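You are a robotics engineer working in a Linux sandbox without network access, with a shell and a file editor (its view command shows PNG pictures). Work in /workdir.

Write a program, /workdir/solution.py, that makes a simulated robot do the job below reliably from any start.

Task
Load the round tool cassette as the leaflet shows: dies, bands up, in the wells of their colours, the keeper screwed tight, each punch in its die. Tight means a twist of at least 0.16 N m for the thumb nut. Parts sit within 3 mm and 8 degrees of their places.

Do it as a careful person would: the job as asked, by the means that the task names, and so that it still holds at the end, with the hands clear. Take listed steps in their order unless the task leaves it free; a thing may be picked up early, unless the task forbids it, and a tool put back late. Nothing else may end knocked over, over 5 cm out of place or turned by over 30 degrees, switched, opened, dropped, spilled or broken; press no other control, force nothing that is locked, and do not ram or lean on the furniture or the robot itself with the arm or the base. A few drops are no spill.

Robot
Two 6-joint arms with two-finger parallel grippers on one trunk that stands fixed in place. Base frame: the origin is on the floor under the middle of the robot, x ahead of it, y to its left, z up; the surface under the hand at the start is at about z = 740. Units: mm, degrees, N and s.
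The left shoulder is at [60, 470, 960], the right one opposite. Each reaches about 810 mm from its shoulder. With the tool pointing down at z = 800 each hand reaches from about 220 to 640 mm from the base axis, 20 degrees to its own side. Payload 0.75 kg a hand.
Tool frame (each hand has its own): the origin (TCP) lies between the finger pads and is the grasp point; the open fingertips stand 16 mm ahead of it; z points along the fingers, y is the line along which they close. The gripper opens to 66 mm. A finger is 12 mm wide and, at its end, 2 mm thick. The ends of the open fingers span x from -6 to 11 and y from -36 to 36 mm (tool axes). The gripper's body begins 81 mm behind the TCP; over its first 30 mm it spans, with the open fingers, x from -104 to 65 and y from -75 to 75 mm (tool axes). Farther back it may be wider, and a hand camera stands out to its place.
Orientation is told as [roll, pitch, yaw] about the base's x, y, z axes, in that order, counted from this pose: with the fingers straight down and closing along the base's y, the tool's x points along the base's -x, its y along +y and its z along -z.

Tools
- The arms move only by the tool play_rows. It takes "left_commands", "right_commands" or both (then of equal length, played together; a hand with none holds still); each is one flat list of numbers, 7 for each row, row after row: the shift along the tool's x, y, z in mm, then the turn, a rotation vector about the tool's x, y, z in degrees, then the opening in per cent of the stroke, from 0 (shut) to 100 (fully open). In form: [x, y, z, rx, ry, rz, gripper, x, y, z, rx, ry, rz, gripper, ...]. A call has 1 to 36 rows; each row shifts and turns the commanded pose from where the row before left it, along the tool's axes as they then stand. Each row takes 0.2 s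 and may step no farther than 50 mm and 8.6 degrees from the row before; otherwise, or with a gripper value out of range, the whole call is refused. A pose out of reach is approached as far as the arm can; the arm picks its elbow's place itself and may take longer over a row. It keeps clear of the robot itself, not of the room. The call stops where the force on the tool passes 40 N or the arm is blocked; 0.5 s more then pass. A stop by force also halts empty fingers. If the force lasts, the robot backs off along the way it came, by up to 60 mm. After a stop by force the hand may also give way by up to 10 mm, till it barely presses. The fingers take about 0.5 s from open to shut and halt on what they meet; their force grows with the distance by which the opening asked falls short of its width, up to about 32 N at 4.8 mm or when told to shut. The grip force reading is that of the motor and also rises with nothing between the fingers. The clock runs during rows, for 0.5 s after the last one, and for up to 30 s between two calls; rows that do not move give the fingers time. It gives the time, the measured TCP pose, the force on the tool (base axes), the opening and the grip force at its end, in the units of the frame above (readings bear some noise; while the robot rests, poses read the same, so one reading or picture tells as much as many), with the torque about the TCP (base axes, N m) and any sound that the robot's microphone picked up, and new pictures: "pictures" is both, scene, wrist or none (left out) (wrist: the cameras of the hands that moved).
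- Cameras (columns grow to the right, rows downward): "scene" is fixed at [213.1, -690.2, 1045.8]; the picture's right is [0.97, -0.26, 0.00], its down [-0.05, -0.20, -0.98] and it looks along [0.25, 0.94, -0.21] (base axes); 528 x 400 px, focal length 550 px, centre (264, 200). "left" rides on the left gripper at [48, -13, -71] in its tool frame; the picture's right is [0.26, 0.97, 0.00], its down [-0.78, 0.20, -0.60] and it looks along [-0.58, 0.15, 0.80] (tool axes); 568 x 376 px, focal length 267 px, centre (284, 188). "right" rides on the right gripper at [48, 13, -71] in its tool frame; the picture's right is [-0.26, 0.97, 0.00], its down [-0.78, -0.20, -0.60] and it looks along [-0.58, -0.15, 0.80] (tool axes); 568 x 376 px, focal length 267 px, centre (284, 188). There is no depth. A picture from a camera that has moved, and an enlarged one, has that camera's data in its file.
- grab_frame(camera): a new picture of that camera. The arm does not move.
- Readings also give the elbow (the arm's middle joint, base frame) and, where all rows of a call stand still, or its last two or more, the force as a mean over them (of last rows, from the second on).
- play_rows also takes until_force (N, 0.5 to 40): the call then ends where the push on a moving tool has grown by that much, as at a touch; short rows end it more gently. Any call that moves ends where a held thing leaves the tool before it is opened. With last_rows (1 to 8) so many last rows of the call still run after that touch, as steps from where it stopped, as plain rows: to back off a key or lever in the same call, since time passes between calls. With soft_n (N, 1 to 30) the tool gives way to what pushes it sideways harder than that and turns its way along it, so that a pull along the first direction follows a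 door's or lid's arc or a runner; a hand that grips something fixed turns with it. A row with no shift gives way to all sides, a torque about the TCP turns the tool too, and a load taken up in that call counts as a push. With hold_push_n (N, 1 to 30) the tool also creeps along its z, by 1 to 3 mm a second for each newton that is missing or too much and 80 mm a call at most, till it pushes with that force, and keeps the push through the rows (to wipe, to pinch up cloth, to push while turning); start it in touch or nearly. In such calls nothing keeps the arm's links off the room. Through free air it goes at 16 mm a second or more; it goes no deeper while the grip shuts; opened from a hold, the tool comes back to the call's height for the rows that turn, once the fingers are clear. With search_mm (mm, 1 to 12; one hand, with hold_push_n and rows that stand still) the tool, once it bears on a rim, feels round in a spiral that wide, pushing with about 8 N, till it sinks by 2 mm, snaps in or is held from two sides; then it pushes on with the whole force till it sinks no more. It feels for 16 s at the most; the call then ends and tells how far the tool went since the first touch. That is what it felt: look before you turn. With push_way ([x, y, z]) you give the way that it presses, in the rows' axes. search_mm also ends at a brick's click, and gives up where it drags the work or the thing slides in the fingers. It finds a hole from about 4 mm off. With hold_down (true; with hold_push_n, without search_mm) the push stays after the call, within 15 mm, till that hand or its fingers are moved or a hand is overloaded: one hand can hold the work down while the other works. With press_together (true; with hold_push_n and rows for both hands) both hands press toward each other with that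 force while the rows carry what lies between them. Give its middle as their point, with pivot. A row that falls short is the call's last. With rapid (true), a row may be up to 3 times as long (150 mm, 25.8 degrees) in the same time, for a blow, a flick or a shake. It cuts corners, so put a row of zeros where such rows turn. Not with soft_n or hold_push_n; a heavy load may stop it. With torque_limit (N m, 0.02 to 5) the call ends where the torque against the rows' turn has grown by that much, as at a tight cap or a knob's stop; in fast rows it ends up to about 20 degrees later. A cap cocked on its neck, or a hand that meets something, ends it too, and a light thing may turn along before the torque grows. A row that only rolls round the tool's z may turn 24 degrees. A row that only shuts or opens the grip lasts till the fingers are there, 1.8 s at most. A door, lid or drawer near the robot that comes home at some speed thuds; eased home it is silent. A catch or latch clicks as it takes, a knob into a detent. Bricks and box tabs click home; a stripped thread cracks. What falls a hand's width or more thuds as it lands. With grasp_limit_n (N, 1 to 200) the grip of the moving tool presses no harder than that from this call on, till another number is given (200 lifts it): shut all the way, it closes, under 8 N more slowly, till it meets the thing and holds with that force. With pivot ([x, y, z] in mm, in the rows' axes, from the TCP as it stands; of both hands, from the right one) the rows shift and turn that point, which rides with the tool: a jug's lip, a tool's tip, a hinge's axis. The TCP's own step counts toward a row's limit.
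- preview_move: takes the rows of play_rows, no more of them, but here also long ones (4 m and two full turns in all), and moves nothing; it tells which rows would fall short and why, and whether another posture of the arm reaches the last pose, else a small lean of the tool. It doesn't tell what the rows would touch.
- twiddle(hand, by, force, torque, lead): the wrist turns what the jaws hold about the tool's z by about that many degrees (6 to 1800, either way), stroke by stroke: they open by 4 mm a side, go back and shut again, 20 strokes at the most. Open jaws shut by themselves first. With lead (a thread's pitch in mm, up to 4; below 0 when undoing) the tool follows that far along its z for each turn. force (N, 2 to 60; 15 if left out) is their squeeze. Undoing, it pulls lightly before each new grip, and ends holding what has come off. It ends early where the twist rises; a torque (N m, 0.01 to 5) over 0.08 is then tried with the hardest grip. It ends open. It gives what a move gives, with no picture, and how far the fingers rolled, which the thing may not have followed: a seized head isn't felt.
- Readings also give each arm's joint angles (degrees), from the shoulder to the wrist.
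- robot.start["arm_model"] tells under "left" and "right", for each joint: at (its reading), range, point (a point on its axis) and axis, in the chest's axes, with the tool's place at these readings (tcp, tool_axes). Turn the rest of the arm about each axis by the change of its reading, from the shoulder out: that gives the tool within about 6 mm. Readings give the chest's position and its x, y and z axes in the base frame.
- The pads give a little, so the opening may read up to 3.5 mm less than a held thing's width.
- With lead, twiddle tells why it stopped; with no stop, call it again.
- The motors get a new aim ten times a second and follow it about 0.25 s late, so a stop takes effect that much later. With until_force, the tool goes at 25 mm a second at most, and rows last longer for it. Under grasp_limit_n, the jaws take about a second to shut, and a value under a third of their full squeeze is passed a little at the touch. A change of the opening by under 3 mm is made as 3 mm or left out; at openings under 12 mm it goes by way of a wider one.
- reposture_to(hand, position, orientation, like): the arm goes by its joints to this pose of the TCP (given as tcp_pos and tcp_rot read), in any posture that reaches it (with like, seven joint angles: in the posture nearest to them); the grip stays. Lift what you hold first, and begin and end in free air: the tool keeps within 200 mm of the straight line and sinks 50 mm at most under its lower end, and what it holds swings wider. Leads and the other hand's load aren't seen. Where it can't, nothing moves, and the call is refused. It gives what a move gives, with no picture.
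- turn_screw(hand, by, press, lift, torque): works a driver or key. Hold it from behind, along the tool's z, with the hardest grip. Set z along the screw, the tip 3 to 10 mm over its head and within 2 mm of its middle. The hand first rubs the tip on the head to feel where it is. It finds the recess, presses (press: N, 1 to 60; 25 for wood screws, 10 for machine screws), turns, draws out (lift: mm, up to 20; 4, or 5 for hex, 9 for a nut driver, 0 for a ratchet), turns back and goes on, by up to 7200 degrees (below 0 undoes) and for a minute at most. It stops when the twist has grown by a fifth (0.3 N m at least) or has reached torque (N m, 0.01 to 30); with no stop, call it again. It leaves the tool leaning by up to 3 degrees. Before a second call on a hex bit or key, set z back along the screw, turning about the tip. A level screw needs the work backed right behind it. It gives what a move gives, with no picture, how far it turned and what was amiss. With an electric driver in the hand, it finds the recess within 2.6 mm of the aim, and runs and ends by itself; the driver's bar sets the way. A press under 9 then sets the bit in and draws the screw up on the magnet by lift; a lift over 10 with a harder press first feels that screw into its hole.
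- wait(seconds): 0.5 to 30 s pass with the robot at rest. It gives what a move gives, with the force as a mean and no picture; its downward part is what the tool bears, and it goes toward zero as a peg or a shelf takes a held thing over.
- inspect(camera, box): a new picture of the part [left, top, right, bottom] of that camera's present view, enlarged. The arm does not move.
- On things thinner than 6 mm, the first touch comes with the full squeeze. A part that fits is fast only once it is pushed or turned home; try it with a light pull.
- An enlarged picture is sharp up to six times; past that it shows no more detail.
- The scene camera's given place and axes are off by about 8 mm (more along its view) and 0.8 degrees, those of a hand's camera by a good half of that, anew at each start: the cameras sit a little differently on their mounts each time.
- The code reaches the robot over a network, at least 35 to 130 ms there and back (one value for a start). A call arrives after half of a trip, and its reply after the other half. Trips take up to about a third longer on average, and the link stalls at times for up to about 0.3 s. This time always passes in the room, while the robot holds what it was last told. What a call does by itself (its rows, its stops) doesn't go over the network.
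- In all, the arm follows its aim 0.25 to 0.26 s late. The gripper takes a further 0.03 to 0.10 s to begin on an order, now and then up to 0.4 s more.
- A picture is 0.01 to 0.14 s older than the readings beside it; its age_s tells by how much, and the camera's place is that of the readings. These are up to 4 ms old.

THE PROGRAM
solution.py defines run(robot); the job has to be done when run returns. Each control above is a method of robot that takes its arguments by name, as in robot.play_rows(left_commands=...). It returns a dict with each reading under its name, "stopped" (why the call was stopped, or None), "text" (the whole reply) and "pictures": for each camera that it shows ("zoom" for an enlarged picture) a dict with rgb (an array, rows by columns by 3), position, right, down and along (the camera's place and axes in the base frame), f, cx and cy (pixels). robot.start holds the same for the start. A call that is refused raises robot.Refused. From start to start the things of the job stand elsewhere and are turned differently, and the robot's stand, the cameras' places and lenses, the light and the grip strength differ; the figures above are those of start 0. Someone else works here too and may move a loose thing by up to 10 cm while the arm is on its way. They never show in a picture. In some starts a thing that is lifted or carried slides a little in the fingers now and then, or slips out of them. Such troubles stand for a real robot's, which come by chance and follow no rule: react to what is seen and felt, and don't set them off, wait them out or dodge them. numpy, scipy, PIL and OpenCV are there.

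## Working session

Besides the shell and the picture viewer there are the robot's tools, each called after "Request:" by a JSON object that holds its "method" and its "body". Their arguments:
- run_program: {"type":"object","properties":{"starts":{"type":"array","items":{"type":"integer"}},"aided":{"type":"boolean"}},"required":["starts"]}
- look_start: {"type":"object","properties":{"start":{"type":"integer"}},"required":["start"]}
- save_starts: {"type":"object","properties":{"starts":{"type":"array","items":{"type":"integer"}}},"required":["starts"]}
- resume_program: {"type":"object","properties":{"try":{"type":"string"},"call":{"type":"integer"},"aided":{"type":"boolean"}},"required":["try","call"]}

Start 0 reads:
clock: 0.0
left_tcp_pos: [261.9, 124.9, 1077.9]
left_tcp_rot: [0.5, 0.3, 0.0]
left_force: [0.1, 0.0, 0.2]
left_torque: [0.02, 0.04, 0.01]
left_finger_gap: 66.0
left_finger_force: 0.1
left_joint angles: [59.6, 8.5, 0.0, 75.8, 0.0, 96.3, 59.6]
left_elbow: [111.9, 381.1, 1248.1]
right_tcp_pos: [339.1, -101.7, 1026.6]
right_tcp_rot: [-0.6, 0.5, 0.0]
right_force: [0.2, 0.3, 0.7]
right_torque: [-0.04, 0.03, 0.0]
right_finger_gap: 66.0
right_finger_force: 0.1
right_joint angles: [52.8, 21.4, 0.0, 66.8, 0.0, 92.5, 52.8]
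right_elbow: [160.0, -338.0, 1216.9]
chest position: [0.0, -0.2, 959.9]
chest axes: [[1.0, 0.0, 0.0], [0.0, 1.0, 0.0], [0.0, 0.0, 1.0]]
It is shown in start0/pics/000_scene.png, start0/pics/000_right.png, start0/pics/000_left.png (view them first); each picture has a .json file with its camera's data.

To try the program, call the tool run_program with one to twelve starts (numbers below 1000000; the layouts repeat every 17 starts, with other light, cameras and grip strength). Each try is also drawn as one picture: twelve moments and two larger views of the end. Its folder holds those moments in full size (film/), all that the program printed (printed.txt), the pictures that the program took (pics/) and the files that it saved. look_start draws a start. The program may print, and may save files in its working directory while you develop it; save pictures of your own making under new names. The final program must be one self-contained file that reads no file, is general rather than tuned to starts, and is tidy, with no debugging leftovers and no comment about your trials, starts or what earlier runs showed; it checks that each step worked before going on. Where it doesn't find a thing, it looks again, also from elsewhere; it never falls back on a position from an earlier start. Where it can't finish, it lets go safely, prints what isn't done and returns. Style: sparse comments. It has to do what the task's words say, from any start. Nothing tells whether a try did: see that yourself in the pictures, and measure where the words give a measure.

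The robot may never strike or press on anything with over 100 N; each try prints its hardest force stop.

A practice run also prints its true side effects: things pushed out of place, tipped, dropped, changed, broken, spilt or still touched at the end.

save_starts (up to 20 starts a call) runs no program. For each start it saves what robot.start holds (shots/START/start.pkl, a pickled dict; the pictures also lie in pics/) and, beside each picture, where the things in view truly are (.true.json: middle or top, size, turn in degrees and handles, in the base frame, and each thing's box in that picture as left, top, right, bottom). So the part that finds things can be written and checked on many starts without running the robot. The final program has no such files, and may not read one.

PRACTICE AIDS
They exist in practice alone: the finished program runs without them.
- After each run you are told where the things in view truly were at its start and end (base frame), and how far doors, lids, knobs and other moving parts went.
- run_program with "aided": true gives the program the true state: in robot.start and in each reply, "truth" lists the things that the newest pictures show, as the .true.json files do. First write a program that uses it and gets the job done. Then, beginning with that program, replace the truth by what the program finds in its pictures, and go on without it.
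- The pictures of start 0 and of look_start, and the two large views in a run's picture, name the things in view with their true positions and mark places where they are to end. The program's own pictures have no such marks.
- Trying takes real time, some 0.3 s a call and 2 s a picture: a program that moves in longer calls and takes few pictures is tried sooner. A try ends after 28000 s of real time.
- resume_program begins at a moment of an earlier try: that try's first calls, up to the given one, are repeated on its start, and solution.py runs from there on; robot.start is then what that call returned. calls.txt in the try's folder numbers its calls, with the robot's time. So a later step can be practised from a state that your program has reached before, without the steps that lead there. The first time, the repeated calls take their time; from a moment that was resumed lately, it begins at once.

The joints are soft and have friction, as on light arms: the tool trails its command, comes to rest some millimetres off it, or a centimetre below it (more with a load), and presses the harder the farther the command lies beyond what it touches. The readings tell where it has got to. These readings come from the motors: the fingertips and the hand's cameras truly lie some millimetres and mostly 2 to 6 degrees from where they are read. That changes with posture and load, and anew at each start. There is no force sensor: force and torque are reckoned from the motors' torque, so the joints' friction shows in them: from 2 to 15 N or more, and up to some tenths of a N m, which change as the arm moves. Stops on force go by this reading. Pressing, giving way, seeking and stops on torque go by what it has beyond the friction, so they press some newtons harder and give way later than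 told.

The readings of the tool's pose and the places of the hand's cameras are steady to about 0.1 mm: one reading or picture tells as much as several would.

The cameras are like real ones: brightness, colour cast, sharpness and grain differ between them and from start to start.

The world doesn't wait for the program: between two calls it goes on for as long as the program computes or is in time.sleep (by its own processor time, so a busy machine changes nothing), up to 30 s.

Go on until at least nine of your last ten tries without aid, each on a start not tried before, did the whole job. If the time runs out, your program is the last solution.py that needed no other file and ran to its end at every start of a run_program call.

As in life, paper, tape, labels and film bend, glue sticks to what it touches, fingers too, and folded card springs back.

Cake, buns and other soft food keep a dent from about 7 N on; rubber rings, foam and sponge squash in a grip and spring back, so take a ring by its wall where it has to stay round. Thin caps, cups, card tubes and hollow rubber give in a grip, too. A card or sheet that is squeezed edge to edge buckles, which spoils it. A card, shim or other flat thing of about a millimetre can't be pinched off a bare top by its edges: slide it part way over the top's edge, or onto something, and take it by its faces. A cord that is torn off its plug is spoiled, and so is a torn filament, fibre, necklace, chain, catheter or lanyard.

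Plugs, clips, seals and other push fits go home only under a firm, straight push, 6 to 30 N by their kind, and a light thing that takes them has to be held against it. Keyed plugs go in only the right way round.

```bash
cd /workdir; ls -laR . | head -50; cat start0/pics/*.json; nproc; free -g; python3 -c "import cv2, scipy, numpy; print(cv2.__version__, scipy.__version__, numpy.__version__)"
```

```text
.:
total 16
drwxr-xr-x  4 agent agent 4096 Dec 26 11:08 .
drwxr-xr-x 22 root  root  4096 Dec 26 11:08 ..
drwxr-xr-x  2 agent agent 4096 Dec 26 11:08 pics
drwxr-xr-x  3 agent agent 4096 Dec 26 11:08 start0

./pics:
total 8
drwxr-xr-x 2 agent agent 4096 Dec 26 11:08 .
drwxr-xr-x 4 agent agent 4096 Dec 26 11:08 ..

./start0:
total 12
drwxr-xr-x 3 agent agent 4096 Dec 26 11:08 .
drwxr-xr-x 4 agent agent 4096 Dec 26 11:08 ..
drwxr-xr-x 2 agent agent 4096 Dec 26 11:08 pics

./start0/pics:
total 980
drwxr-xr-x 2 agent agent   4096 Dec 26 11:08 .
drwxr-xr-x 3 agent agent   4096 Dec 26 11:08 ..
-rw-r--r-- 1 agent agent    195 Jan  1  1970 000_left.json
-rw-r--r-- 1 agent agent 348189 Jan  1  1970 000_left.png
-rw-r--r-- 1 agent agent    197 Jan  1  1970 000_right.json
-rw-r--r-- 1 agent agent 312137 Jan  1  1970 000_right.png
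-rw-r--r-- 1 agent agent    196 Jan  1  1970 000_scene.json
-rw-r--r-- 1 agent agent 314007 Jan  1  1970 000_scene.png
{"position": [215.8, 112.1, 1150.0], "right": [-0.2555, 0.9667, 0.0092], "down": [0.7784, 0.2002, 0.595], "along": [0.5734, 0.1593, -0.8036], "f": 267.2, "cx": 284.0, "cy": 188.0, "age_s": 0.054}{"position": [291.6, -88.8, 1098.0], "right": [0.2551, 0.9669, -0.0129], "down": [0.7805, -0.198, 0.5931], "along": [0.5708, -0.1612, -0.8051], "f": 267.2, "cx": 284.0, "cy": 188.0, "age_s": 0.054}{"position": [213.1, -690.2, 1045.8], "right": [0.9659, -0.259, 0.0], "down": [-0.0542, -0.2022, -0.9778], "along": [0.2533, 0.9445, -0.2094], "f": 549.5, "cx": 264.0, "cy": 200.0, "age_s": 0.048}2
               total        used        free      shared  buff/cache   available
Mem:               3           0           3           0           0           3
Swap:              0           0           0
4.12.0 1.16.1 2.3.5
```

View /workdir/start0/pics/000_scene.png

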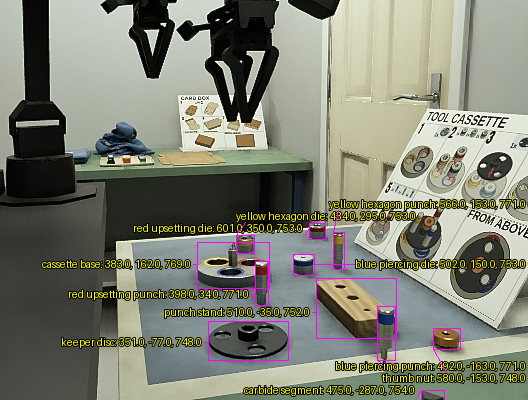

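View /workdir/start0/pics/000_right.png

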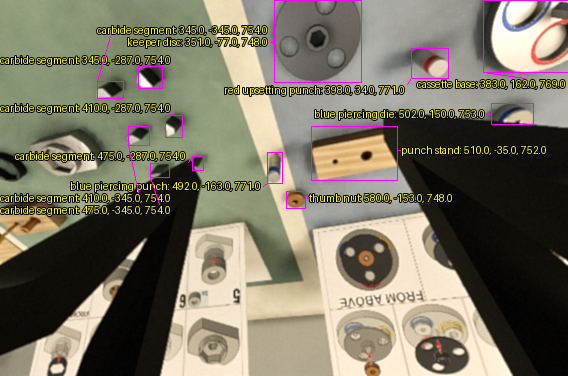

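View /workdir/start0/pics/000_left.png

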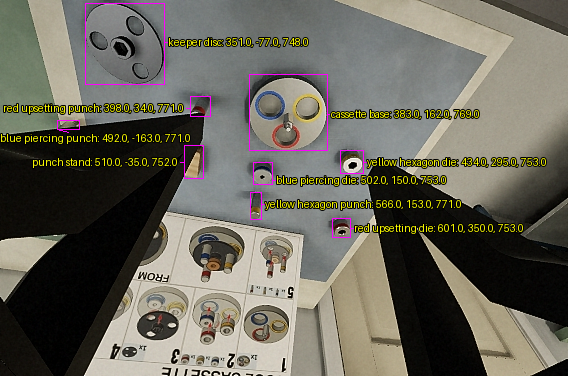

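Request:
{"method": "save_starts", "body": {"starts": [0,1,2,3,4,5,6,7,8,9,10,11,12,13,14,15,16]}}

```text
shots/0: start.pkl, pics/000_scene.true.json, pics/000_right.true.json, pics/000_left.true.json
shots/1: start.pkl, pics/000_scene.true.json, pics/000_right.true.json, pics/000_left.true.json
shots/2: start.pkl, pics/000_scene.true.json, pics/000_right.true.json, pics/000_left.true.json
shots/3: start.pkl, pics/000_scene.true.json, pics/000_right.true.json, pics/000_left.true.json
shots/4: start.pkl, pics/000_scene.true.json, pics/000_right.true.json, pics/000_left.true.json
shots/5: start.pkl, pics/000_scene.true.json, pics/000_right.true.json, pics/000_left.true.json
shots/6: start.pkl, pics/000_scene.true.json, pics/000_right.true.json, pics/000_left.true.json
shots/7: start.pkl, pics/000_scene.true.json, pics/000_right.true.json, pics/000_left.true.json
shots/8: start.pkl, pics/000_scene.true.json, pics/000_right.true.json, pics/000_left.true.json
shots/9: start.pkl, pics/000_scene.true.json, pics/000_right.true.json, pics/000_left.true.json
shots/10: start.pkl, pics/000_scene.true.json, pics/000_right.true.json, pics/000_left.true.json
shots/11: start.pkl, pics/000_scene.true.json, pics/000_right.true.json, pics/000_left.true.json
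shots/12: start.pkl, pics/000_scene.true.json, pics/000_right.true.json, pics/000_left.true.json
shots/13: start.pkl, pics/000_scene.true.json, pics/000_right.true.json, pics/000_left.true.json
shots/14: start.pkl, pics/000_scene.true.json, pics/000_right.true.json, pics/000_left.true.json
shots/15: start.pkl, pics/000_scene.true.json, pics/000_right.true.json, pics/000_left.true.json
shots/16: start.pkl, pics/000_scene.true.json, pics/000_right.true.json, pics/000_left.true.json
```

```bash
cd /workdir; ls shots/0 shots/0/pics; cat shots/0/pics/000_scene.true.json; echo; python3 -c "
import pickle
s=pickle.load(open('shots/0/start.pkl','rb'))
for k,v in s.items():
    if k=='pictures':
        for c,p in v.items(): print(c,{a:(b if a!='rgb' else b.shape) for a,b in p.items()})
    else: print(k,':',v)
"
```

```text
shots/0:
pics
start.pkl

shots/0/pics:
000_left.json
000_left.png
000_left.true.json
000_right.json
000_right.png
000_right.true.json
000_scene.json
000_scene.png
000_scene.true.json
{"time_s": 0.0, "things": [{"name": "cassette base", "centre": [383.0, 162.0, 769.0], "size": [120.0, 120.0, 58.0], "yaw": -79.0, "tilt": 0, "foot_top_z": [740.0, 798.0], "box": [197, 242, 269, 288]}, {"name": "red upsetting die", "centre": [601.0, 350.0, 753.0], "size": [34.0, 34.0, 26.0], "yaw": -82.0, "tilt": 0, "foot_top_z": [740.0, 766.0], "box": [309, 223, 325, 239]}, {"name": "red upsetting punch", "centre": [398.0, 34.0, 771.0], "size": [18.0, 18.0, 62.0], "yaw": -154.0, "tilt": 0, "foot_top_z": [740.0, 802.0], "box": [255, 261, 268, 305]}, {"name": "yellow hexagon die", "centre": [434.0, 295.0, 753.0], "size": [34.0, 34.0, 26.0], "yaw": 125.0, "tilt": 0, "foot_top_z": [740.0, 766.0], "box": [236, 235, 254, 253]}, {"name": "yellow hexagon punch", "centre": [566.0, 153.0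, 771.0], "size": [18.0, 18.0, 62.0], "yaw": -117.0, "tilt": 0, "foot_top_z": [740.0, 802.0], "box": [333, 232, 344, 269]}, {"name": "blue piercing die", "centre": [502.0, 150.0, 753.0], "size": [34.0, 34.0, 26.0], "yaw": -172.0, "tilt": 0, "foot_top_z": [740.0, 766.0], "box": [293, 254, 314, 275]}, {"name": "blue piercing punch", "centre": [492.0, -163.0, 771.0], "size": [18.0, 18.0, 62.0], "yaw": 17.0, "tilt": 0, "foot_top_z": [740.0, 802.0], "box": [377, 306, 395, 360]}, {"name": "keeper disc", "centre": [351.0, -77.0, 748.0], "size": [98.0, 98.0, 17.0], "yaw": -176.0, "tilt": 0, "foot_top_z": [740.0, 757.0], "box": [208, 321, 288, 360]}, {"name": "thumb nut", "centre": [580.0, -153.0, 748.0], "size": [30.0, 30.0, 16.0], "yaw": 156.0, "tilt": 0, "foot_top_z": [740.0, 756.0], "box": [433, 328, 460, 349]}, {"name": "punch stand", "centre": [510.0, -35.0, 752.0], "size": [146.0, 56.0, 24.0], "yaw": -90.0, "tilt": 0, "foot_top_z": [740.0, 764.0], "box": [316, 278, 396, 338]}, {"name": "carbide segment", "centre": [345.0, -287.0, 754.0], "size": [12.0, 21.0, 28.0], "yaw": 110.0, "tilt": 0, "foot_top_z": [740.0, 768.0]}, {"name": "carbide segment", "centre": [410.0, -287.0, 754.0], "size": [12.0, 21.0, 28.0], "yaw": -110.0, "tilt": 0, "foot_top_z": [740.0, 768.0]}, {"name": "carbide segment", "centre": [475.0, -287.0, 754.0], "size": [12.0, 21.0, 28.0], "yaw": 40.0, "tilt": 0, "foot_top_z": [740.0, 768.0], "box": [421, 390, 444, 400]}, {"name": "carbide segment", "centre": [345.0, -345.0, 754.0], "size": [12.0, 21.0, 28.0], "yaw": -10.0, "tilt": 0, "foot_top_z": [740.0, 768.0]}, {"name": "carbide segment", "centre": [410.0, -345.0, 754.0], "size": [12.0, 21.0, 28.0], "yaw": 10.0, "tilt": 0, "foot_top_z": [740.0, 768.0]}, {"name": "carbide segment", "centre": [475.0, -345.0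, 754.0], "size": [12.0, 21.0, 28.0], "yaw": 175.0, "tilt": 0, "foot_top_z": [740.0, 768.0]}]}
stopped : None
text : clock: 0.0
left_tcp_pos: [261.9, 124.9, 1077.9]
left_tcp_rot: [0.5, 0.3, 0.0]
left_force: [0.1, 0.0, 0.2]
left_torque: [0.02, 0.04, 0.01]
left_finger_gap: 66.0
left_finger_force: 0.1
left_joint angles: [59.6, 8.5, 0.0, 75.8, 0.0, 96.3, 59.6]
left_elbow: [111.9, 381.1, 1248.1]
right_tcp_pos: [339.1, -101.7, 1026.6]
right_tcp_rot: [-0.6, 0.5, 0.0]
right_force: [0.2, 0.3, 0.7]
right_torque: [-0.04, 0.03, 0.0]
right_finger_gap: 66.0
right_finger_force: 0.1
right_joint angles: [52.8, 21.4, 0.0, 66.8, 0.0, 92.5, 52.8]
right_elbow: [160.0, -338.0, 1216.9]
chest position: [0.0, -0.2, 959.9]
chest axes: [[1.0, 0.0, 0.0], [0.0, 1.0, 0.0], [0.0, 0.0, 1.0]]
clock : 0.0
left_tcp_pos : [261.9, 124.9, 1077.9]
left_tcp_rot : [0.5, 0.3, 0.0]
left_force : [0.1, 0.0, 0.2]
left_torque : [0.02, 0.04, 0.01]
left_finger_gap : 66.0
left_finger_force : 0.1
left_joint angles : [59.6, 8.5, 0.0, 75.8, 0.0, 96.3, 59.6]
left_elbow : [111.9, 381.1, 1248.1]
right_tcp_pos : [339.1, -101.7, 1026.6]
right_tcp_rot : [-0.6, 0.5, 0.0]
right_force : [0.2, 0.3, 0.7]
right_torque : [-0.04, 0.03, 0.0]
right_finger_gap : 66.0
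right_finger_force : 0.1
right_joint angles : [52.8, 21.4, 0.0, 66.8, 0.0, 92.5, 52.8]
right_elbow : [160.0, -338.0, 1216.9]
chest position : [0.0, -0.2, 959.9]
chest axes : [[1.0, 0.0, 0.0], [0.0, 1.0, 0.0], [0.0, 0.0, 1.0]]
scene {'position': array([ 213.1, -690.2, 1045.8]), 'right': array([ 0.9659, -0.259 ,  0.    ]), 'down': array([-0.0542, -0.2022, -0.9778]), 'along': array([ 0.2533,  0.9445, -0.2094]), 'f': 549.5, 'cx': 264.0, 'cy': 200.0, 'age_s': 0.048, 'rgb': (400, 528, 3)}
right {'position': array([ 291.6,  -88.8, 1098. ]), 'right': array([ 0.2551,  0.9669, -0.0129]), 'down': array([ 0.7805, -0.198 ,  0.5931]), 'along': array([ 0.5708, -0.1612, -0.8051]), 'f': 267.2, 'cx': 284.0, 'cy': 188.0, 'age_s': 0.054, 'rgb': (376, 568, 3)}
left {'position': array([ 215.8,  112.1, 1150. ]), 'right': array([-0.2555,  0.9667,  0.0092]), 'down': array([0.7784, 0.2002, 0.595 ]), 'along': array([ 0.5734,  0.1593, -0.8036]), 'f': 267.2, 'cx': 284.0, 'cy': 188.0, 'age_s': 0.054, 'rgb': (376, 568, 3)}
arm_model : {'left': {'at': [59.65, 8.51, 0.0, 75.81, 0.02, 96.27, 59.57], 'range': [[-175.0, 175.0], [-104.0, 70.0], [0.0, 0.0], [2.0, 178.0], [-175.0, 175.0], [-105.0, 126.0], [-175.0, 175.0]], 'point': [[60.0, 470.0, -48.0], [60.0, 470.0, 0.0], [60.0, 470.0, 0.0], [112.2, 380.9, 287.9], [212.8, 209.1, 307.7], [263.0, 123.3, 317.6], [262.5, 124.2, 212.8]], 'axis': [[0.0, 0.0, -1.0], [0.8629, 0.5053, 0.0], [0.0, 0.0, 0.0], [0.8629, 0.5053, 0.0], [-0.5028, 0.8587, -0.0989], [0.8629, 0.5053, -0.0003], [0.0055, -0.0088, 0.9999]], 'slides': [False, False, False, False, False, False, False], 'tcp': [262.0, 125.0, 117.8], 'tool_axes': [[-1.0, 0.0006, 0.0047], [0.0007, 1.0, 0.0088], [-0.0047, 0.0088, -1.0]]}, 'right': {'at': [52.84, 21.44, 0.0, 66.84, 0.04, 92.54, 52.76], 'range': [[-175.0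, 175.0], [-104.0, 70.0], [0.0, 0.0], [2.0, 178.0], [-175.0, 175.0], [-105.0, 126.0], [-175.0, 175.0]], 'point': [[60.0, -470.0, -48.1], [60.0, -470.0, 0.0], [60.0, -470.0, 0.0], [159.7, -338.4, 257.5], [280.5, -179.1, 263.5], [340.9, -99.5, 266.5], [339.9, -100.6, 161.7]], 'axis': [[0.0, 0.0, 1.0], [-0.7969, 0.6041, 0.0], [0.0, 0.0, 0.0], [-0.7969, 0.6041, 0.0], [0.6038, 0.7966, 0.03], [-0.7969, 0.6041, 0.0007], [-0.0092, -0.0111, -0.9999]], 'slides': [False, False, False, False, False, False, False], 'tcp': [339.1, -101.7, 66.7], 'tool_axes': [[-1.0, -0.0005, 0.0084], [-0.0006, 0.9999, -0.0111], [-0.0084, -0.0111, -0.9999]]}}
```

```bash
cd /workdir; mkdir -p tmp; python3 -c "
import pickle, json, numpy as np
from PIL import Image
for i in range(17):
    s=pickle.load(open(f'shots/{i}/start.pkl','rb'))
    print('---',i, s['left_tcp_pos'], s['left_tcp_rot'], s['right_tcp_pos'], s['right_tcp_rot'], s['chest position'], s['pictures']['scene']['position'], s['pictures']['scene']['along'], s['pictures']['scene']['f'], s['pictures']['left']['f'], s['pictures']['right']['f'])
    T={}
    for c in ['scene','left','right']:
        for t in json.load(open(f'shots/{i}/pics/000_{c}.true.json'))['things']:
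            T[(t['name'],tuple(t['centre']))]=t
    for k,t in T.items():
        print('   ',t['name'],t['centre'],t['size'],t['yaw'],t['tilt'])
"

```

```text
--- 0 [261.9, 124.9, 1077.9] [0.5, 0.3, 0.0] [339.1, -101.7, 1026.6] [-0.6, 0.5, 0.0] [0.0, -0.2, 959.9] [ 213.1 -690.2 1045.8] [ 0.2533  0.9445 -0.2094] 549.5 267.2 267.2
    cassette base [383.0, 162.0, 769.0] [120.0, 120.0, 58.0] -79.0 0
    red upsetting die [601.0, 350.0, 753.0] [34.0, 34.0, 26.0] -82.0 0
    red upsetting punch [398.0, 34.0, 771.0] [18.0, 18.0, 62.0] -154.0 0
    yellow hexagon die [434.0, 295.0, 753.0] [34.0, 34.0, 26.0] 125.0 0
    yellow hexagon punch [566.0, 153.0, 771.0] [18.0, 18.0, 62.0] -117.0 0
    blue piercing die [502.0, 150.0, 753.0] [34.0, 34.0, 26.0] -172.0 0
    blue piercing punch [492.0, -163.0, 771.0] [18.0, 18.0, 62.0] 17.0 0
    keeper disc [351.0, -77.0, 748.0] [98.0, 98.0, 17.0] -176.0 0
    thumb nut [580.0, -153.0, 748.0] [30.0, 30.0, 16.0] 156.0 0
    punch stand [510.0, -35.0, 752.0] [146.0, 56.0, 24.0] -90.0 0
    carbide segment [345.0, -287.0, 754.0] [12.0, 21.0, 28.0] 110.0 0
    carbide segment [410.0, -287.0, 754.0] [12.0, 21.0, 28.0] -110.0 0
    carbide segment [475.0, -287.0, 754.0] [12.0, 21.0, 28.0] 40.0 0
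    carbide segment [345.0, -345.0, 754.0] [12.0, 21.0, 28.0] -10.0 0
    carbide segment [410.0, -345.0, 754.0] [12.0, 21.0, 28.0] 10.0 0
    carbide segment [475.0, -345.0, 754.0] [12.0, 21.0, 28.0] 175.0 0
--- 1 [374.1, 186.2, 983.0] [0.5, 0.6, 0.0] [339.1, -101.4, 1020.3] [-0.5, 0.2, 0.0] [-0.3, 0.1, 960.1] [ 197.1  862.9 1183.5] [ 0.233  -0.8826 -0.4083] 512.6 267.2 267.2
    cassette base [362.0, 151.0, 769.0] [120.0, 120.0, 58.0] -62.0 0
    red upsetting die [466.0, 304.0, 753.0] [34.0, 34.0, 26.0] -140.0 0
    red upsetting punch [452.0, -100.0, 771.0] [18.0, 18.0, 62.0] 144.0 0
    yellow hexagon die [441.0, -35.0, 753.0] [34.0, 34.0, 26.0] 95.0 0
    yellow hexagon punch [535.0, 178.0, 771.0] [18.0, 18.0, 62.0] -87.0 0
    blue piercing die [370.0, 398.0, 753.0] [34.0, 34.0, 26.0] 166.0 0
    blue piercing punch [529.0, 111.0, 771.0] [18.0, 18.0, 62.0] 139.0 0
    keeper disc [318.0, -23.0, 748.0] [98.0, 98.0, 17.0] -80.0 0
    thumb nut [302.0, -129.0, 748.0] [30.0, 30.0, 16.0] -54.0 0
    punch stand [510.0, -35.0, 752.0] [146.0, 56.0, 24.0] -90.0 0
    carbide segment [345.0, -287.0, 754.0] [12.0, 21.0, 28.0] 110.0 0
    carbide segment [410.0, -287.0, 754.0] [12.0, 21.0, 28.0] -110.0 0
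    leaflet [695.0, 188.0, 873.0] [420.0, 193.0, 265.0] -92.0 0
    carbide segment [475.0, -287.0, 754.0] [12.0, 21.0, 28.0] 40.0 0
    carbide segment [345.0, -345.0, 754.0] [12.0, 21.0, 28.0] -10.0 0
    carbide segment [410.0, -345.0, 754.0] [12.0, 21.0, 28.0] 10.0 0
--- 2 [374.0, 188.2, 1019.6] [0.6, 0.6, 0.0] [340.2, -96.3, 1011.1] [-0.6, 0.5, 0.1] [-0.2, -0.0, 960.1] [-269.8 -440.  1111.9] [ 0.7715  0.59   -0.2381] 549.5 267.2 267.2
    cassette base [433.0, 126.0, 769.0] [120.0, 120.0, 58.0] -88.0 0
    red upsetting die [314.0, 355.0, 753.0] [34.0, 34.0, 26.0] -156.0 0
    red upsetting punch [528.0, 73.0, 771.0] [18.0, 18.0, 62.0] 80.0 0
    yellow hexagon die [341.0, 249.0, 753.0] [34.0, 34.0, 26.0] -160.0 0
    yellow hexagon punch [280.0, -133.0, 771.0] [18.0, 18.0, 62.0] -111.0 0
    blue piercing die [402.0, 301.0, 753.0] [34.0, 34.0, 26.0] 161.0 0
    blue piercing punch [380.0, -129.0, 771.0] [18.0, 18.0, 62.0] -80.0 0
    keeper disc [379.0, -26.0, 748.0] [98.0, 98.0, 17.0] -86.0 0
    thumb nut [482.0, 249.0, 748.0] [30.0, 30.0, 16.0] 150.0 0
    punch stand [510.0, -35.0, 752.0] [146.0, 56.0, 24.0] -90.0 0
    carbide segment [345.0, -287.0, 754.0] [12.0, 21.0, 28.0] 110.0 0
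    carbide segment [410.0, -287.0, 754.0] [12.0, 21.0, 28.0] -110.0 0
    carbide segment [475.0, -287.0, 754.0] [12.0, 21.0, 28.0] 40.0 0
    carbide segment [345.0, -345.0, 754.0] [12.0, 21.0, 28.0] -10.0 0
    carbide segment [410.0, -345.0, 754.0] [12.0, 21.0, 28.0] 10.0 0
    leaflet [710.0, 21.0, 873.0] [420.0, 193.0, 265.0] -92.0 0
--- 3 [365.5, 271.6, 1023.7] [0.3, 0.5, -0.1] [343.4, -85.2, 986.1] [-0.5, 0.4, 0.0] [0.1, 0.1, 960.2] [ 174.7  828.6 1105.1] [ 0.3092 -0.909  -0.2796] 549.5 267.2 267.2
    cassette base [484.0, 333.0, 769.0] [120.0, 120.0, 58.0] 0.0 0
    red upsetting die [301.0, 233.0, 753.0] [34.0, 34.0, 26.0] -171.0 0
    red upsetting punch [505.0, -184.0, 771.0] [18.0, 18.0, 62.0] 100.0 0
    yellow hexagon die [336.0, 141.0, 753.0] [34.0, 34.0, 26.0] 47.0 0
    yellow hexagon punch [426.0, 191.0, 771.0] [18.0, 18.0, 62.0] -128.0 0
    blue piercing die [486.0, 127.0, 753.0] [34.0, 34.0, 26.0] -72.0 0
    blue piercing punch [422.0, -117.0, 771.0] [18.0, 18.0, 62.0] -150.0 0
    keeper disc [452.0, 5.0, 748.0] [98.0, 98.0, 17.0] -75.0 0
    thumb nut [559.0, 148.0, 748.0] [30.0, 30.0, 16.0] 147.0 0
    carbide segment [395.0, -287.0, 754.0] [12.0, 21.0, 28.0] 110.0 0
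    punch stand [560.0, -35.0, 752.0] [146.0, 56.0, 24.0] -90.0 0
    carbide segment [460.0, -287.0, 754.0] [12.0, 21.0, 28.0] -110.0 0
    carbide segment [395.0, -345.0, 754.0] [12.0, 21.0, 28.0] -10.0 0
    carbide segment [525.0, -287.0, 754.0] [12.0, 21.0, 28.0] 40.0 0
    carbide segment [460.0, -345.0, 754.0] [12.0, 21.0, 28.0] 10.0 0
    carbide segment [525.0, -345.0, 754.0] [12.0, 21.0, 28.0] 175.0 0
--- 4 [388.7, 282.2, 1061.0] [0.4, 0.6, 0.0] [282.2, -66.3, 1072.1] [-0.7, 0.4, 0.1] [0.0, 0.0, 959.7] [ 132.3  773.6 1206.7] [ 0.3452 -0.836  -0.4265] 532.4 267.2 267.2
    cassette base [401.0, 104.0, 769.0] [120.0, 120.0, 58.0] -89.0 0
    red upsetting die [529.0, 75.0, 753.0] [34.0, 34.0, 26.0] -174.0 0
    red upsetting punch [448.0, -17.0, 771.0] [18.0, 18.0, 62.0] 141.0 0
    yellow hexagon die [283.0, 75.0, 753.0] [34.0, 34.0, 26.0] 157.0 0
    yellow hexagon punch [518.0, -137.0, 771.0] [18.0, 18.0, 62.0] 41.0 0
    blue piercing die [479.0, 358.0, 753.0] [34.0, 34.0, 26.0] 135.0 0
    blue piercing punch [548.0, 246.0, 771.0] [18.0, 18.0, 62.0] 57.0 0
    keeper disc [356.0, -49.0, 748.0] [98.0, 98.0, 17.0] 87.0 0
    thumb nut [334.0, 247.0, 748.0] [30.0, 30.0, 16.0] 169.0 0
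    carbide segment [345.0, -287.0, 754.0] [12.0, 21.0, 28.0] 110.0 0
    punch stand [510.0, -35.0, 752.0] [146.0, 56.0, 24.0] -90.0 0
    carbide segment [410.0, -287.0, 754.0] [12.0, 21.0, 28.0] -110.0 0
    carbide segment [345.0, -345.0, 754.0] [12.0, 21.0, 28.0] -10.0 0
    carbide segment [475.0, -287.0, 754.0] [12.0, 21.0, 28.0] 40.0 0
    leaflet [729.0, 129.0, 873.0] [420.0, 193.0, 265.0] -87.0 0
    carbide segment [410.0, -345.0, 754.0] [12.0, 21.0, 28.0] 10.0 0
--- 5 [356.3, 218.5, 990.7] [0.4, 0.6, 0.0] [339.3, -99.3, 1032.7] [-0.5, 0.5, 0.1] [-0.1, 0.1, 960.0] [ 216.2  738.7 1036.7] [ 0.324  -0.9207 -0.2173] 517.6 267.2 267.2
    cassette base [490.0, 58.0, 769.0] [120.0, 120.0, 58.0] -91.0 0
    red upsetting die [403.0, 274.0, 753.0] [34.0, 34.0, 26.0] -59.0 0
    red upsetting punch [535.0, -35.0, 771.0] [18.0, 18.0, 62.0] 68.0 0
    yellow hexagon die [547.0, 220.0, 753.0] [34.0, 34.0, 26.0] 98.0 0
    yellow hexagon punch [635.0, -66.0, 749.0] [18.0, 18.0, 62.0] 135.0 90
    blue piercing die [321.0, 139.0, 753.0] [34.0, 34.0, 26.0] -144.0 0
    blue piercing punch [527.0, 151.0, 771.0] [18.0, 18.0, 62.0] -65.0 0
    keeper disc [366.0, -212.0, 748.0] [98.0, 98.0, 17.0] 141.0 0
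    thumb nut [333.0, 24.0, 748.0] [30.0, 30.0, 16.0] 5.0 0
    punch stand [601.0, -167.0, 752.0] [146.0, 56.0, 24.0] -75.0 0
    carbide segment [395.0, -387.0, 754.0] [12.0, 21.0, 28.0] 110.0 0
    carbide segment [460.0, -387.0, 754.0] [12.0, 21.0, 28.0] -110.0 0
    carbide segment [525.0, -387.0, 754.0] [12.0, 21.0, 28.0] 40.0 0
    carbide segment [395.0, -445.0, 754.0] [12.0, 21.0, 28.0] -10.0 0
--- 6 [346.7, 234.8, 1082.2] [0.4, 0.5, -0.1] [333.6, -119.0, 1029.1] [-0.6, 0.4, 0.1] [-0.1, 0.0, 959.9] [  46.5  704.9 1167.6] [ 0.4624 -0.7895 -0.4036] 504.6 267.2 267.2
    cassette base [475.0, 77.0, 769.0] [120.0, 120.0, 58.0] -89.0 0
    red upsetting die [576.0, 152.0, 753.0] [34.0, 34.0, 26.0] -85.0 0
    red upsetting punch [553.0, 214.0, 771.0] [18.0, 18.0, 62.0] -132.0 0
    yellow hexagon die [293.0, 303.0, 753.0] [34.0, 34.0, 26.0] -5.0 0
    yellow hexagon punch [405.0, 181.0, 771.0] [18.0, 18.0, 62.0] -20.0 0
    blue piercing die [576.0, 73.0, 753.0] [34.0, 34.0, 26.0] -169.0 0
    blue piercing punch [446.0, -205.0, 771.0] [18.0, 18.0, 62.0] 115.0 0
    keeper disc [405.0, -76.0, 748.0] [98.0, 98.0, 17.0] -89.0 0
    thumb nut [320.0, 15.0, 748.0] [30.0, 30.0, 16.0] 143.0 0
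    carbide segment [395.0, -337.0, 754.0] [12.0, 21.0, 28.0] 110.0 0
    punch stand [560.0, -85.0, 752.0] [146.0, 56.0, 24.0] -90.0 0
    carbide segment [460.0, -337.0, 754.0] [12.0, 21.0, 28.0] -110.0 0
    carbide segment [395.0, -395.0, 754.0] [12.0, 21.0, 28.0] -10.0 0
    carbide segment [525.0, -337.0, 754.0] [12.0, 21.0, 28.0] 40.0 0
    carbide segment [460.0, -395.0, 754.0] [12.0, 21.0, 28.0] 10.0 0
    carbide segment [525.0, -395.0, 754.0] [12.0, 21.0, 28.0] 175.0 0
--- 7 [379.0, 297.4, 1064.6] [0.4, 0.5, 0.0] [346.5, -72.5, 989.8] [-0.6, 0.4, 0.1] [0.2, -0.2, 960.0] [ 150.2  888.8 1191.2] [ 0.2517 -0.8873 -0.3865] 481.1 267.2 267.2
    cassette base [378.0, 126.0, 769.0] [120.0, 120.0, 58.0] -100.0 0
    red upsetting die [318.0, 356.0, 753.0] [34.0, 34.0, 26.0] -41.0 0
    red upsetting punch [530.0, 166.0, 771.0] [18.0, 18.0, 62.0] 178.0 0
    yellow hexagon die [396.0, 297.0, 753.0] [34.0, 34.0, 26.0] -2.0 0
    yellow hexagon punch [531.0, 113.0, 771.0] [18.0, 18.0, 62.0] -125.0 0
    blue piercing die [503.0, 328.0, 753.0] [34.0, 34.0, 26.0] -164.0 0
    blue piercing punch [257.0, -130.0, 771.0] [18.0, 18.0, 62.0] -76.0 0
    keeper disc [392.0, -38.0, 748.0] [98.0, 98.0, 17.0] -1.0 0
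    thumb nut [286.0, -7.0, 748.0] [30.0, 30.0, 16.0] -115.0 0
    punch stand [510.0, -35.0, 752.0] [146.0, 56.0, 24.0] -90.0 0
    carbide segment [345.0, -287.0, 754.0] [12.0, 21.0, 28.0] 110.0 0
    carbide segment [410.0, -287.0, 754.0] [12.0, 21.0, 28.0] -110.0 0
    carbide segment [475.0, -287.0, 754.0] [12.0, 21.0, 28.0] 40.0 0
    carbide segment [345.0, -345.0, 754.0] [12.0, 21.0, 28.0] -10.0 0
    carbide segment [410.0, -345.0, 754.0] [12.0, 21.0, 28.0] 10.0 0
    carbide segment [475.0, -345.0, 754.0] [12.0, 21.0, 28.0] 175.0 0
--- 8 [340.8, 94.9, 1027.1] [0.6, 0.5, 0.0] [310.3, -170.2, 1061.0] [-0.4, 0.5, 0.2] [0.0, -0.0, 960.2] [ 204.4 -715.8 1147.5] [ 0.2617  0.8926 -0.367 ] 529.6 267.2 267.2
    cassette base [383.0, 29.0, 769.0] [120.0, 120.0, 58.0] 94.0 0
    red upsetting die [511.0, 175.0, 753.0] [34.0, 34.0, 26.0] -127.0 0
    red upsetting punch [423.0, 154.0, 771.0] [18.0, 18.0, 62.0] 45.0 0
    yellow hexagon die [519.0, 271.0, 753.0] [34.0, 34.0, 26.0] 125.0 0
    yellow hexagon punch [587.0, -174.0, 771.0] [18.0, 18.0, 62.0] -79.0 0
    blue piercing die [349.0, 282.0, 753.0] [34.0, 34.0, 26.0] 101.0 0
    blue piercing punch [595.0, -216.0, 771.0] [18.0, 18.0, 62.0] -73.0 0
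    keeper disc [353.0, -139.0, 748.0] [98.0, 98.0, 17.0] -177.0 0
    thumb nut [257.0, -57.0, 748.0] [30.0, 30.0, 16.0] -54.0 0
    carbide segment [345.0, -337.0, 754.0] [12.0, 21.0, 28.0] 110.0 0
    carbide segment [410.0, -337.0, 754.0] [12.0, 21.0, 28.0] -110.0 0
    punch stand [510.0, -85.0, 752.0] [146.0, 56.0, 24.0] -90.0 0
    carbide segment [345.0, -395.0, 754.0] [12.0, 21.0, 28.0] -10.0 0
    carbide segment [475.0, -337.0, 754.0] [12.0, 21.0, 28.0] 40.0 0
    leaflet [709.0, 95.0, 873.0] [420.0, 193.0, 265.0] -79.0 0
--- 9 [339.7, 100.4, 1034.2] [0.6, 0.5, 0.0] [262.7, -123.4, 1071.4] [-0.6, 0.3, 0.1] [-0.0, 0.1, 959.9] [ 199.3 -863.3 1090.5] [ 0.2168  0.9406 -0.2612] 549.5 267.2 267.2
    cassette base [350.0, -37.0, 769.0] [120.0, 120.0, 58.0] 36.0 0
    red upsetting die [511.0, 141.0, 753.0] [34.0, 34.0, 26.0] 86.0 0
    red upsetting punch [572.0, -12.0, 771.0] [18.0, 18.0, 62.0] -166.0 0
    yellow hexagon die [576.0, 137.0, 753.0] [34.0, 34.0, 26.0] 60.0 0
    yellow hexagon punch [450.0, 149.0, 771.0] [18.0, 18.0, 62.0] 113.0 0
    blue piercing die [516.0, 10.0, 753.0] [34.0, 34.0, 26.0] 107.0 0
    blue piercing punch [459.0, 47.0, 771.0] [18.0, 18.0, 62.0] 166.0 0
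    keeper disc [311.0, -214.0, 748.0] [98.0, 98.0, 17.0] -103.0 0
    thumb nut [511.0, -345.0, 748.0] [30.0, 30.0, 16.0] 149.0 0
    punch stand [510.0, -185.0, 752.0] [146.0, 56.0, 24.0] -90.0 0
--- 10 [349.5, 230.3, 1037.7] [0.5, 0.5, -0.1] [346.6, -71.8, 1024.3] [-0.6, 0.5, 0.1] [-0.1, 0.1, 959.9] [ 189.   802.9 1180.5] [ 0.2601 -0.8817 -0.3936] 477.3 267.2 267.2
    cassette base [349.0, 143.0, 769.0] [120.0, 120.0, 58.0] -10.0 0
    red upsetting die [416.0, 282.0, 753.0] [34.0, 34.0, 26.0] -108.0 0
    red upsetting punch [583.0, 161.0, 771.0] [18.0, 18.0, 62.0] 6.0 0
    yellow hexagon die [499.0, 262.0, 753.0] [34.0, 34.0, 26.0] 17.0 0
    yellow hexagon punch [646.0, 128.0, 771.0] [18.0, 18.0, 62.0] 156.0 0
    blue piercing die [520.0, 109.0, 753.0] [34.0, 34.0, 26.0] 134.0 0
    blue piercing punch [455.0, 63.0, 771.0] [18.0, 18.0, 62.0] 49.0 0
    keeper disc [349.0, -121.0, 748.0] [98.0, 98.0, 17.0] 104.0 0
    thumb nut [456.0, -18.0, 748.0] [30.0, 30.0, 16.0] -76.0 0
    punch stand [560.0, -35.0, 752.0] [146.0, 56.0, 24.0] -90.0 0
    carbide segment [395.0, -287.0, 754.0] [12.0, 21.0, 28.0] 110.0 0
    carbide segment [460.0, -287.0, 754.0] [12.0, 21.0, 28.0] -110.0 0
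    carbide segment [395.0, -345.0, 754.0] [12.0, 21.0, 28.0] -10.0 0
    carbide segment [525.0, -287.0, 754.0] [12.0, 21.0, 28.0] 40.0 0
    carbide segment [460.0, -345.0, 754.0] [12.0, 21.0, 28.0] 10.0 0
    carbide segment [525.0, -345.0, 754.0] [12.0, 21.0, 28.0] 175.0 0
--- 11 [371.2, 191.9, 1028.3] [0.4, 0.6, -0.1] [339.7, -98.5, 1032.9] [-0.7, 0.5, 0.1] [0.0, -0.0, 960.0] [   5.1 1151.7 1257.1] [ 0.2941 -0.9045 -0.3088] 549.5 267.2 267.2
    cassette base [443.0, 100.0, 769.0] [120.0, 120.0, 58.0] -175.0 0
    red upsetting die [436.0, 248.0, 753.0] [34.0, 34.0, 26.0] -88.0 0
    red upsetting punch [495.0, -57.0, 771.0] [18.0, 18.0, 62.0] -49.0 0
    yellow hexagon die [329.0, 236.0, 753.0] [34.0, 34.0, 26.0] -61.0 0
    yellow hexagon punch [627.0, -57.0, 771.0] [18.0, 18.0, 62.0] -33.0 0
    blue piercing die [509.0, 260.0, 753.0] [34.0, 34.0, 26.0] 14.0 0
    blue piercing punch [290.0, 40.0, 771.0] [18.0, 18.0, 62.0] -135.0 0
    keeper disc [590.0, 94.0, 748.0] [98.0, 98.0, 17.0] -97.0 0
    thumb nut [420.0, -26.0, 748.0] [30.0, 30.0, 16.0] -10.0 0
    punch stand [560.0, -85.0, 752.0] [146.0, 56.0, 24.0] -90.0 0
    carbide segment [395.0, -337.0, 754.0] [12.0, 21.0, 28.0] 110.0 0
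    carbide segment [460.0, -337.0, 754.0] [12.0, 21.0, 28.0] -110.0 0
    carbide segment [395.0, -395.0, 754.0] [12.0, 21.0, 28.0] -10.0 0
    carbide segment [525.0, -337.0, 754.0] [12.0, 21.0, 28.0] 40.0 0
    carbide segment [460.0, -395.0, 754.0] [12.0, 21.0, 28.0] 10.0 0
--- 12 [391.5, 227.8, 1028.1] [0.5, 0.5, 0.0] [331.5, -124.1, 1023.9] [-0.5, 0.3, 0.0] [-0.1, 0.0, 960.1] [ 135.4 -688.8 1054.2] [ 0.2661  0.9384 -0.2202] 549.5 267.2 267.2
    cassette base [521.0, 158.0, 769.0] [120.0, 120.0, 58.0] -175.0 0
    red upsetting die [481.0, 354.0, 753.0] [34.0, 34.0, 26.0] 165.0 0
    red upsetting punch [315.0, 84.0, 771.0] [18.0, 18.0, 62.0] -38.0 0
    yellow hexagon die [389.0, 182.0, 753.0] [34.0, 34.0, 26.0] 53.0 0
    yellow hexagon punch [428.0, -5.0, 771.0] [18.0, 18.0, 62.0] 31.0 0
    blue piercing die [279.0, 145.0, 753.0] [34.0, 34.0, 26.0] -46.0 0
    blue piercing punch [573.0, -96.0, 771.0] [18.0, 18.0, 62.0] 89.0 0
    keeper disc [306.0, -117.0, 748.0] [98.0, 98.0, 17.0] 124.0 0
    thumb nut [376.0, 78.0, 748.0] [30.0, 30.0, 16.0] 36.0 0
    carbide segment [345.0, -287.0, 754.0] [12.0, 21.0, 28.0] 110.0 0
    carbide segment [410.0, -287.0, 754.0] [12.0, 21.0, 28.0] -110.0 0
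    punch stand [510.0, -35.0, 752.0] [146.0, 56.0, 24.0] -90.0 0
    carbide segment [475.0, -287.0, 754.0] [12.0, 21.0, 28.0] 40.0 0
    carbide segment [345.0, -345.0, 754.0] [12.0, 21.0, 28.0] -10.0 0
    carbide segment [410.0, -345.0, 754.0] [12.0, 21.0, 28.0] 10.0 0
    leaflet [760.0, 142.0, 873.0] [420.0, 193.0, 265.0] -92.0 0
--- 13 [280.8, 73.3, 1070.8] [0.6, 0.3, -0.3] [322.1, -146.9, 1043.4] [-0.5, 0.4, 0.1] [0.1, -0.0, 960.1] [  53.2 -661.9 1188.1] [ 0.5184  0.7639 -0.3843] 531.9 267.2 267.2
    cassette base [555.0, 68.0, 769.0] [120.0, 120.0, 58.0] 110.0 0
    red upsetting die [406.0, 63.0, 753.0] [34.0, 34.0, 26.0] -155.0 0
    red upsetting punch [565.0, -253.0, 771.0] [18.0, 18.0, 62.0] -66.0 0
    yellow hexagon die [290.0, 74.0, 753.0] [34.0, 34.0, 26.0] 132.0 0
    yellow hexagon punch [367.0, -102.0, 771.0] [18.0, 18.0, 62.0] -19.0 0
    blue piercing die [350.0, 300.0, 753.0] [34.0, 34.0, 26.0] -161.0 0
    blue piercing punch [498.0, -173.0, 771.0] [18.0, 18.0, 62.0] -111.0 0
    keeper disc [366.0, -192.0, 748.0] [98.0, 98.0, 17.0] -173.0 0
    thumb nut [372.0, 202.0, 748.0] [30.0, 30.0, 16.0] 122.0 0
    punch stand [560.0, -135.0, 752.0] [146.0, 56.0, 24.0] -90.0 0
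    carbide segment [395.0, -387.0, 754.0] [12.0, 21.0, 28.0] 110.0 0
    carbide segment [460.0, -387.0, 754.0] [12.0, 21.0, 28.0] -110.0 0
    carbide segment [395.0, -445.0, 754.0] [12.0, 21.0, 28.0] -10.0 0
    carbide segment [525.0, -387.0, 754.0] [12.0, 21.0, 28.0] 40.0 0
--- 14 [283.6, 61.9, 1064.5] [0.6, 0.3, 0.0] [358.4, -214.9, 1027.3] [-0.4, 0.2, 0.1] [0.0, 0.0, 960.0] [ 203.5 -721.  1103.7] [ 0.289   0.9029 -0.3182] 549.5 267.2 267.2
    cassette base [430.0, 64.0, 769.0] [120.0, 120.0, 58.0] 97.0 0
    red upsetting die [303.0, 124.0, 753.0] [34.0, 34.0, 26.0] 157.0 0
    red upsetting punch [552.0, 54.0, 771.0] [18.0, 18.0, 62.0] 16.0 0
    yellow hexagon die [549.0, 212.0, 753.0] [34.0, 34.0, 26.0] 72.0 0
    yellow hexagon punch [583.0, -121.0, 771.0] [18.0, 18.0, 62.0] -61.0 0
    blue piercing die [606.0, 46.0, 753.0] [34.0, 34.0, 26.0] -172.0 0
    blue piercing punch [457.0, -135.0, 749.0] [18.0, 18.0, 62.0] -117.0 90
    keeper disc [344.0, -105.0, 748.0] [98.0, 98.0, 17.0] -121.0 0
    thumb nut [454.0, -249.0, 748.0] [30.0, 30.0, 16.0] 77.0 0
    carbide segment [345.0, -387.0, 754.0] [12.0, 21.0, 28.0] 110.0 0
    carbide segment [410.0, -387.0, 754.0] [12.0, 21.0, 28.0] -110.0 0
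    punch stand [515.0, -129.0, 752.0] [146.0, 56.0, 24.0] -96.0 0
    carbide segment [475.0, -387.0, 754.0] [12.0, 21.0, 28.0] 40.0 0
    carbide segment [345.0, -445.0, 754.0] [12.0, 21.0, 28.0] -10.0 0
    carbide segment [410.0, -445.0, 754.0] [12.0, 21.0, 28.0] 10.0 0
    carbide segment [475.0, -445.0, 754.0] [12.0, 21.0, 28.0] 175.0 0
--- 15 [332.2, 122.3, 1039.4] [0.5, 0.5, 0.0] [367.5, -199.2, 1024.7] [-0.2, 0.6, 0.1] [0.1, -0.1, 960.0] [ 243.1  765.9 1157.6] [ 0.1751 -0.9111 -0.3731] 549.5 267.2 267.2
    cassette base [370.0, 25.0, 769.0] [120.0, 120.0, 58.0] 180.0 0
    red upsetting die [290.0, 220.0, 753.0] [34.0, 34.0, 26.0] -16.0 0
    red upsetting punch [580.0, -121.0, 771.0] [18.0, 18.0, 62.0] 52.0 0
    yellow hexagon die [516.0, 46.0, 753.0] [34.0, 34.0, 26.0] -30.0 0
    yellow hexagon punch [525.0, -16.0, 771.0] [18.0, 18.0, 62.0] 1.0 0
    blue piercing die [516.0, 284.0, 753.0] [34.0, 34.0, 26.0] -103.0 0
    blue piercing punch [344.0, -99.0, 771.0] [18.0, 18.0, 62.0] 70.0 0
    keeper disc [383.0, -251.0, 748.0] [98.0, 98.0, 17.0] 128.0 0
    thumb nut [577.0, -178.0, 748.0] [30.0, 30.0, 16.0] -46.0 0
    punch stand [510.0, -135.0, 752.0] [146.0, 56.0, 24.0] -90.0 0
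    carbide segment [345.0, -387.0, 754.0] [12.0, 21.0, 28.0] 110.0 0
    carbide segment [410.0, -387.0, 754.0] [12.0, 21.0, 28.0] -110.0 0
    carbide segment [475.0, -387.0, 754.0] [12.0, 21.0, 28.0] 40.0 0
    carbide segment [345.0, -445.0, 754.0] [12.0, 21.0, 28.0] -10.0 0
    carbide segment [410.0, -445.0, 754.0] [12.0, 21.0, 28.0] 10.0 0
    carbide segment [475.0, -445.0, 754.0] [12.0, 21.0, 28.0] 175.0 0
--- 16 [338.3, 106.0, 1044.1] [0.6, 0.4, 0.0] [409.8, -259.5, 984.1] [-0.4, 0.4, 0.1] [-0.2, -0.1, 959.9] [ 110.6 -762.4 1065.1] [ 0.3242  0.9257 -0.195 ] 549.5 267.2 267.2
    cassette base [361.0, 120.0, 769.0] [120.0, 120.0, 58.0] 127.0 0
    red upsetting die [512.0, 88.0, 753.0] [34.0, 34.0, 26.0] -78.0 0
    red upsetting punch [378.0, -91.0, 771.0] [18.0, 18.0, 62.0] -14.0 0
    yellow hexagon die [301.0, 263.0, 753.0] [34.0, 34.0, 26.0] -73.0 0
    yellow hexagon punch [527.0, -226.0, 771.0] [18.0, 18.0, 62.0] -14.0 0
    blue piercing die [486.0, 280.0, 753.0] [34.0, 34.0, 26.0] 0.0 0
    blue piercing punch [618.0, -88.0, 771.0] [18.0, 18.0, 62.0] 4.0 0
    keeper disc [615.0, 64.0, 748.0] [98.0, 98.0, 17.0] 80.0 0
    thumb nut [408.0, -1.0, 748.0] [30.0, 30.0, 16.0] 136.0 0
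    carbide segment [395.0, -337.0, 754.0] [12.0, 21.0, 28.0] 110.0 0
    carbide segment [460.0, -337.0, 754.0] [12.0, 21.0, 28.0] -110.0 0
    carbide segment [395.0, -395.0, 754.0] [12.0, 21.0, 28.0] -10.0 0
    carbide segment [525.0, -337.0, 754.0] [12.0, 21.0, 28.0] 40.0 0
    carbide segment [460.0, -395.0, 754.0] [12.0, 21.0, 28.0] 10.0 0
    carbide segment [525.0, -395.0, 754.0] [12.0, 21.0, 28.0] 175.0 0
    punch stand [560.0, -85.0, 752.0] [146.0, 56.0, 24.0] -90.0 0
```

```bash
cd /workdir; python3 -c "
import pickle, json, numpy as np
from PIL import Image
for g in range(0,17,3):
    rows=[]
    for i in range(g,min(g+3,17)):
        s=pickle.load(open(f'shots/{i}/start.pkl','rb'))
        ims=[s['pictures'][c]['rgb'] for c in ['scene','left','right']]
        ims=[np.pad(a,((0,400-a.shape[0]),(0,0),(0,0))) for a in ims]
        rows.append(np.hstack(ims))
    Image.fromarray(np.vstack(rows)).save(f'tmp/g{g}.png')
"

```

```text
(no output)
```

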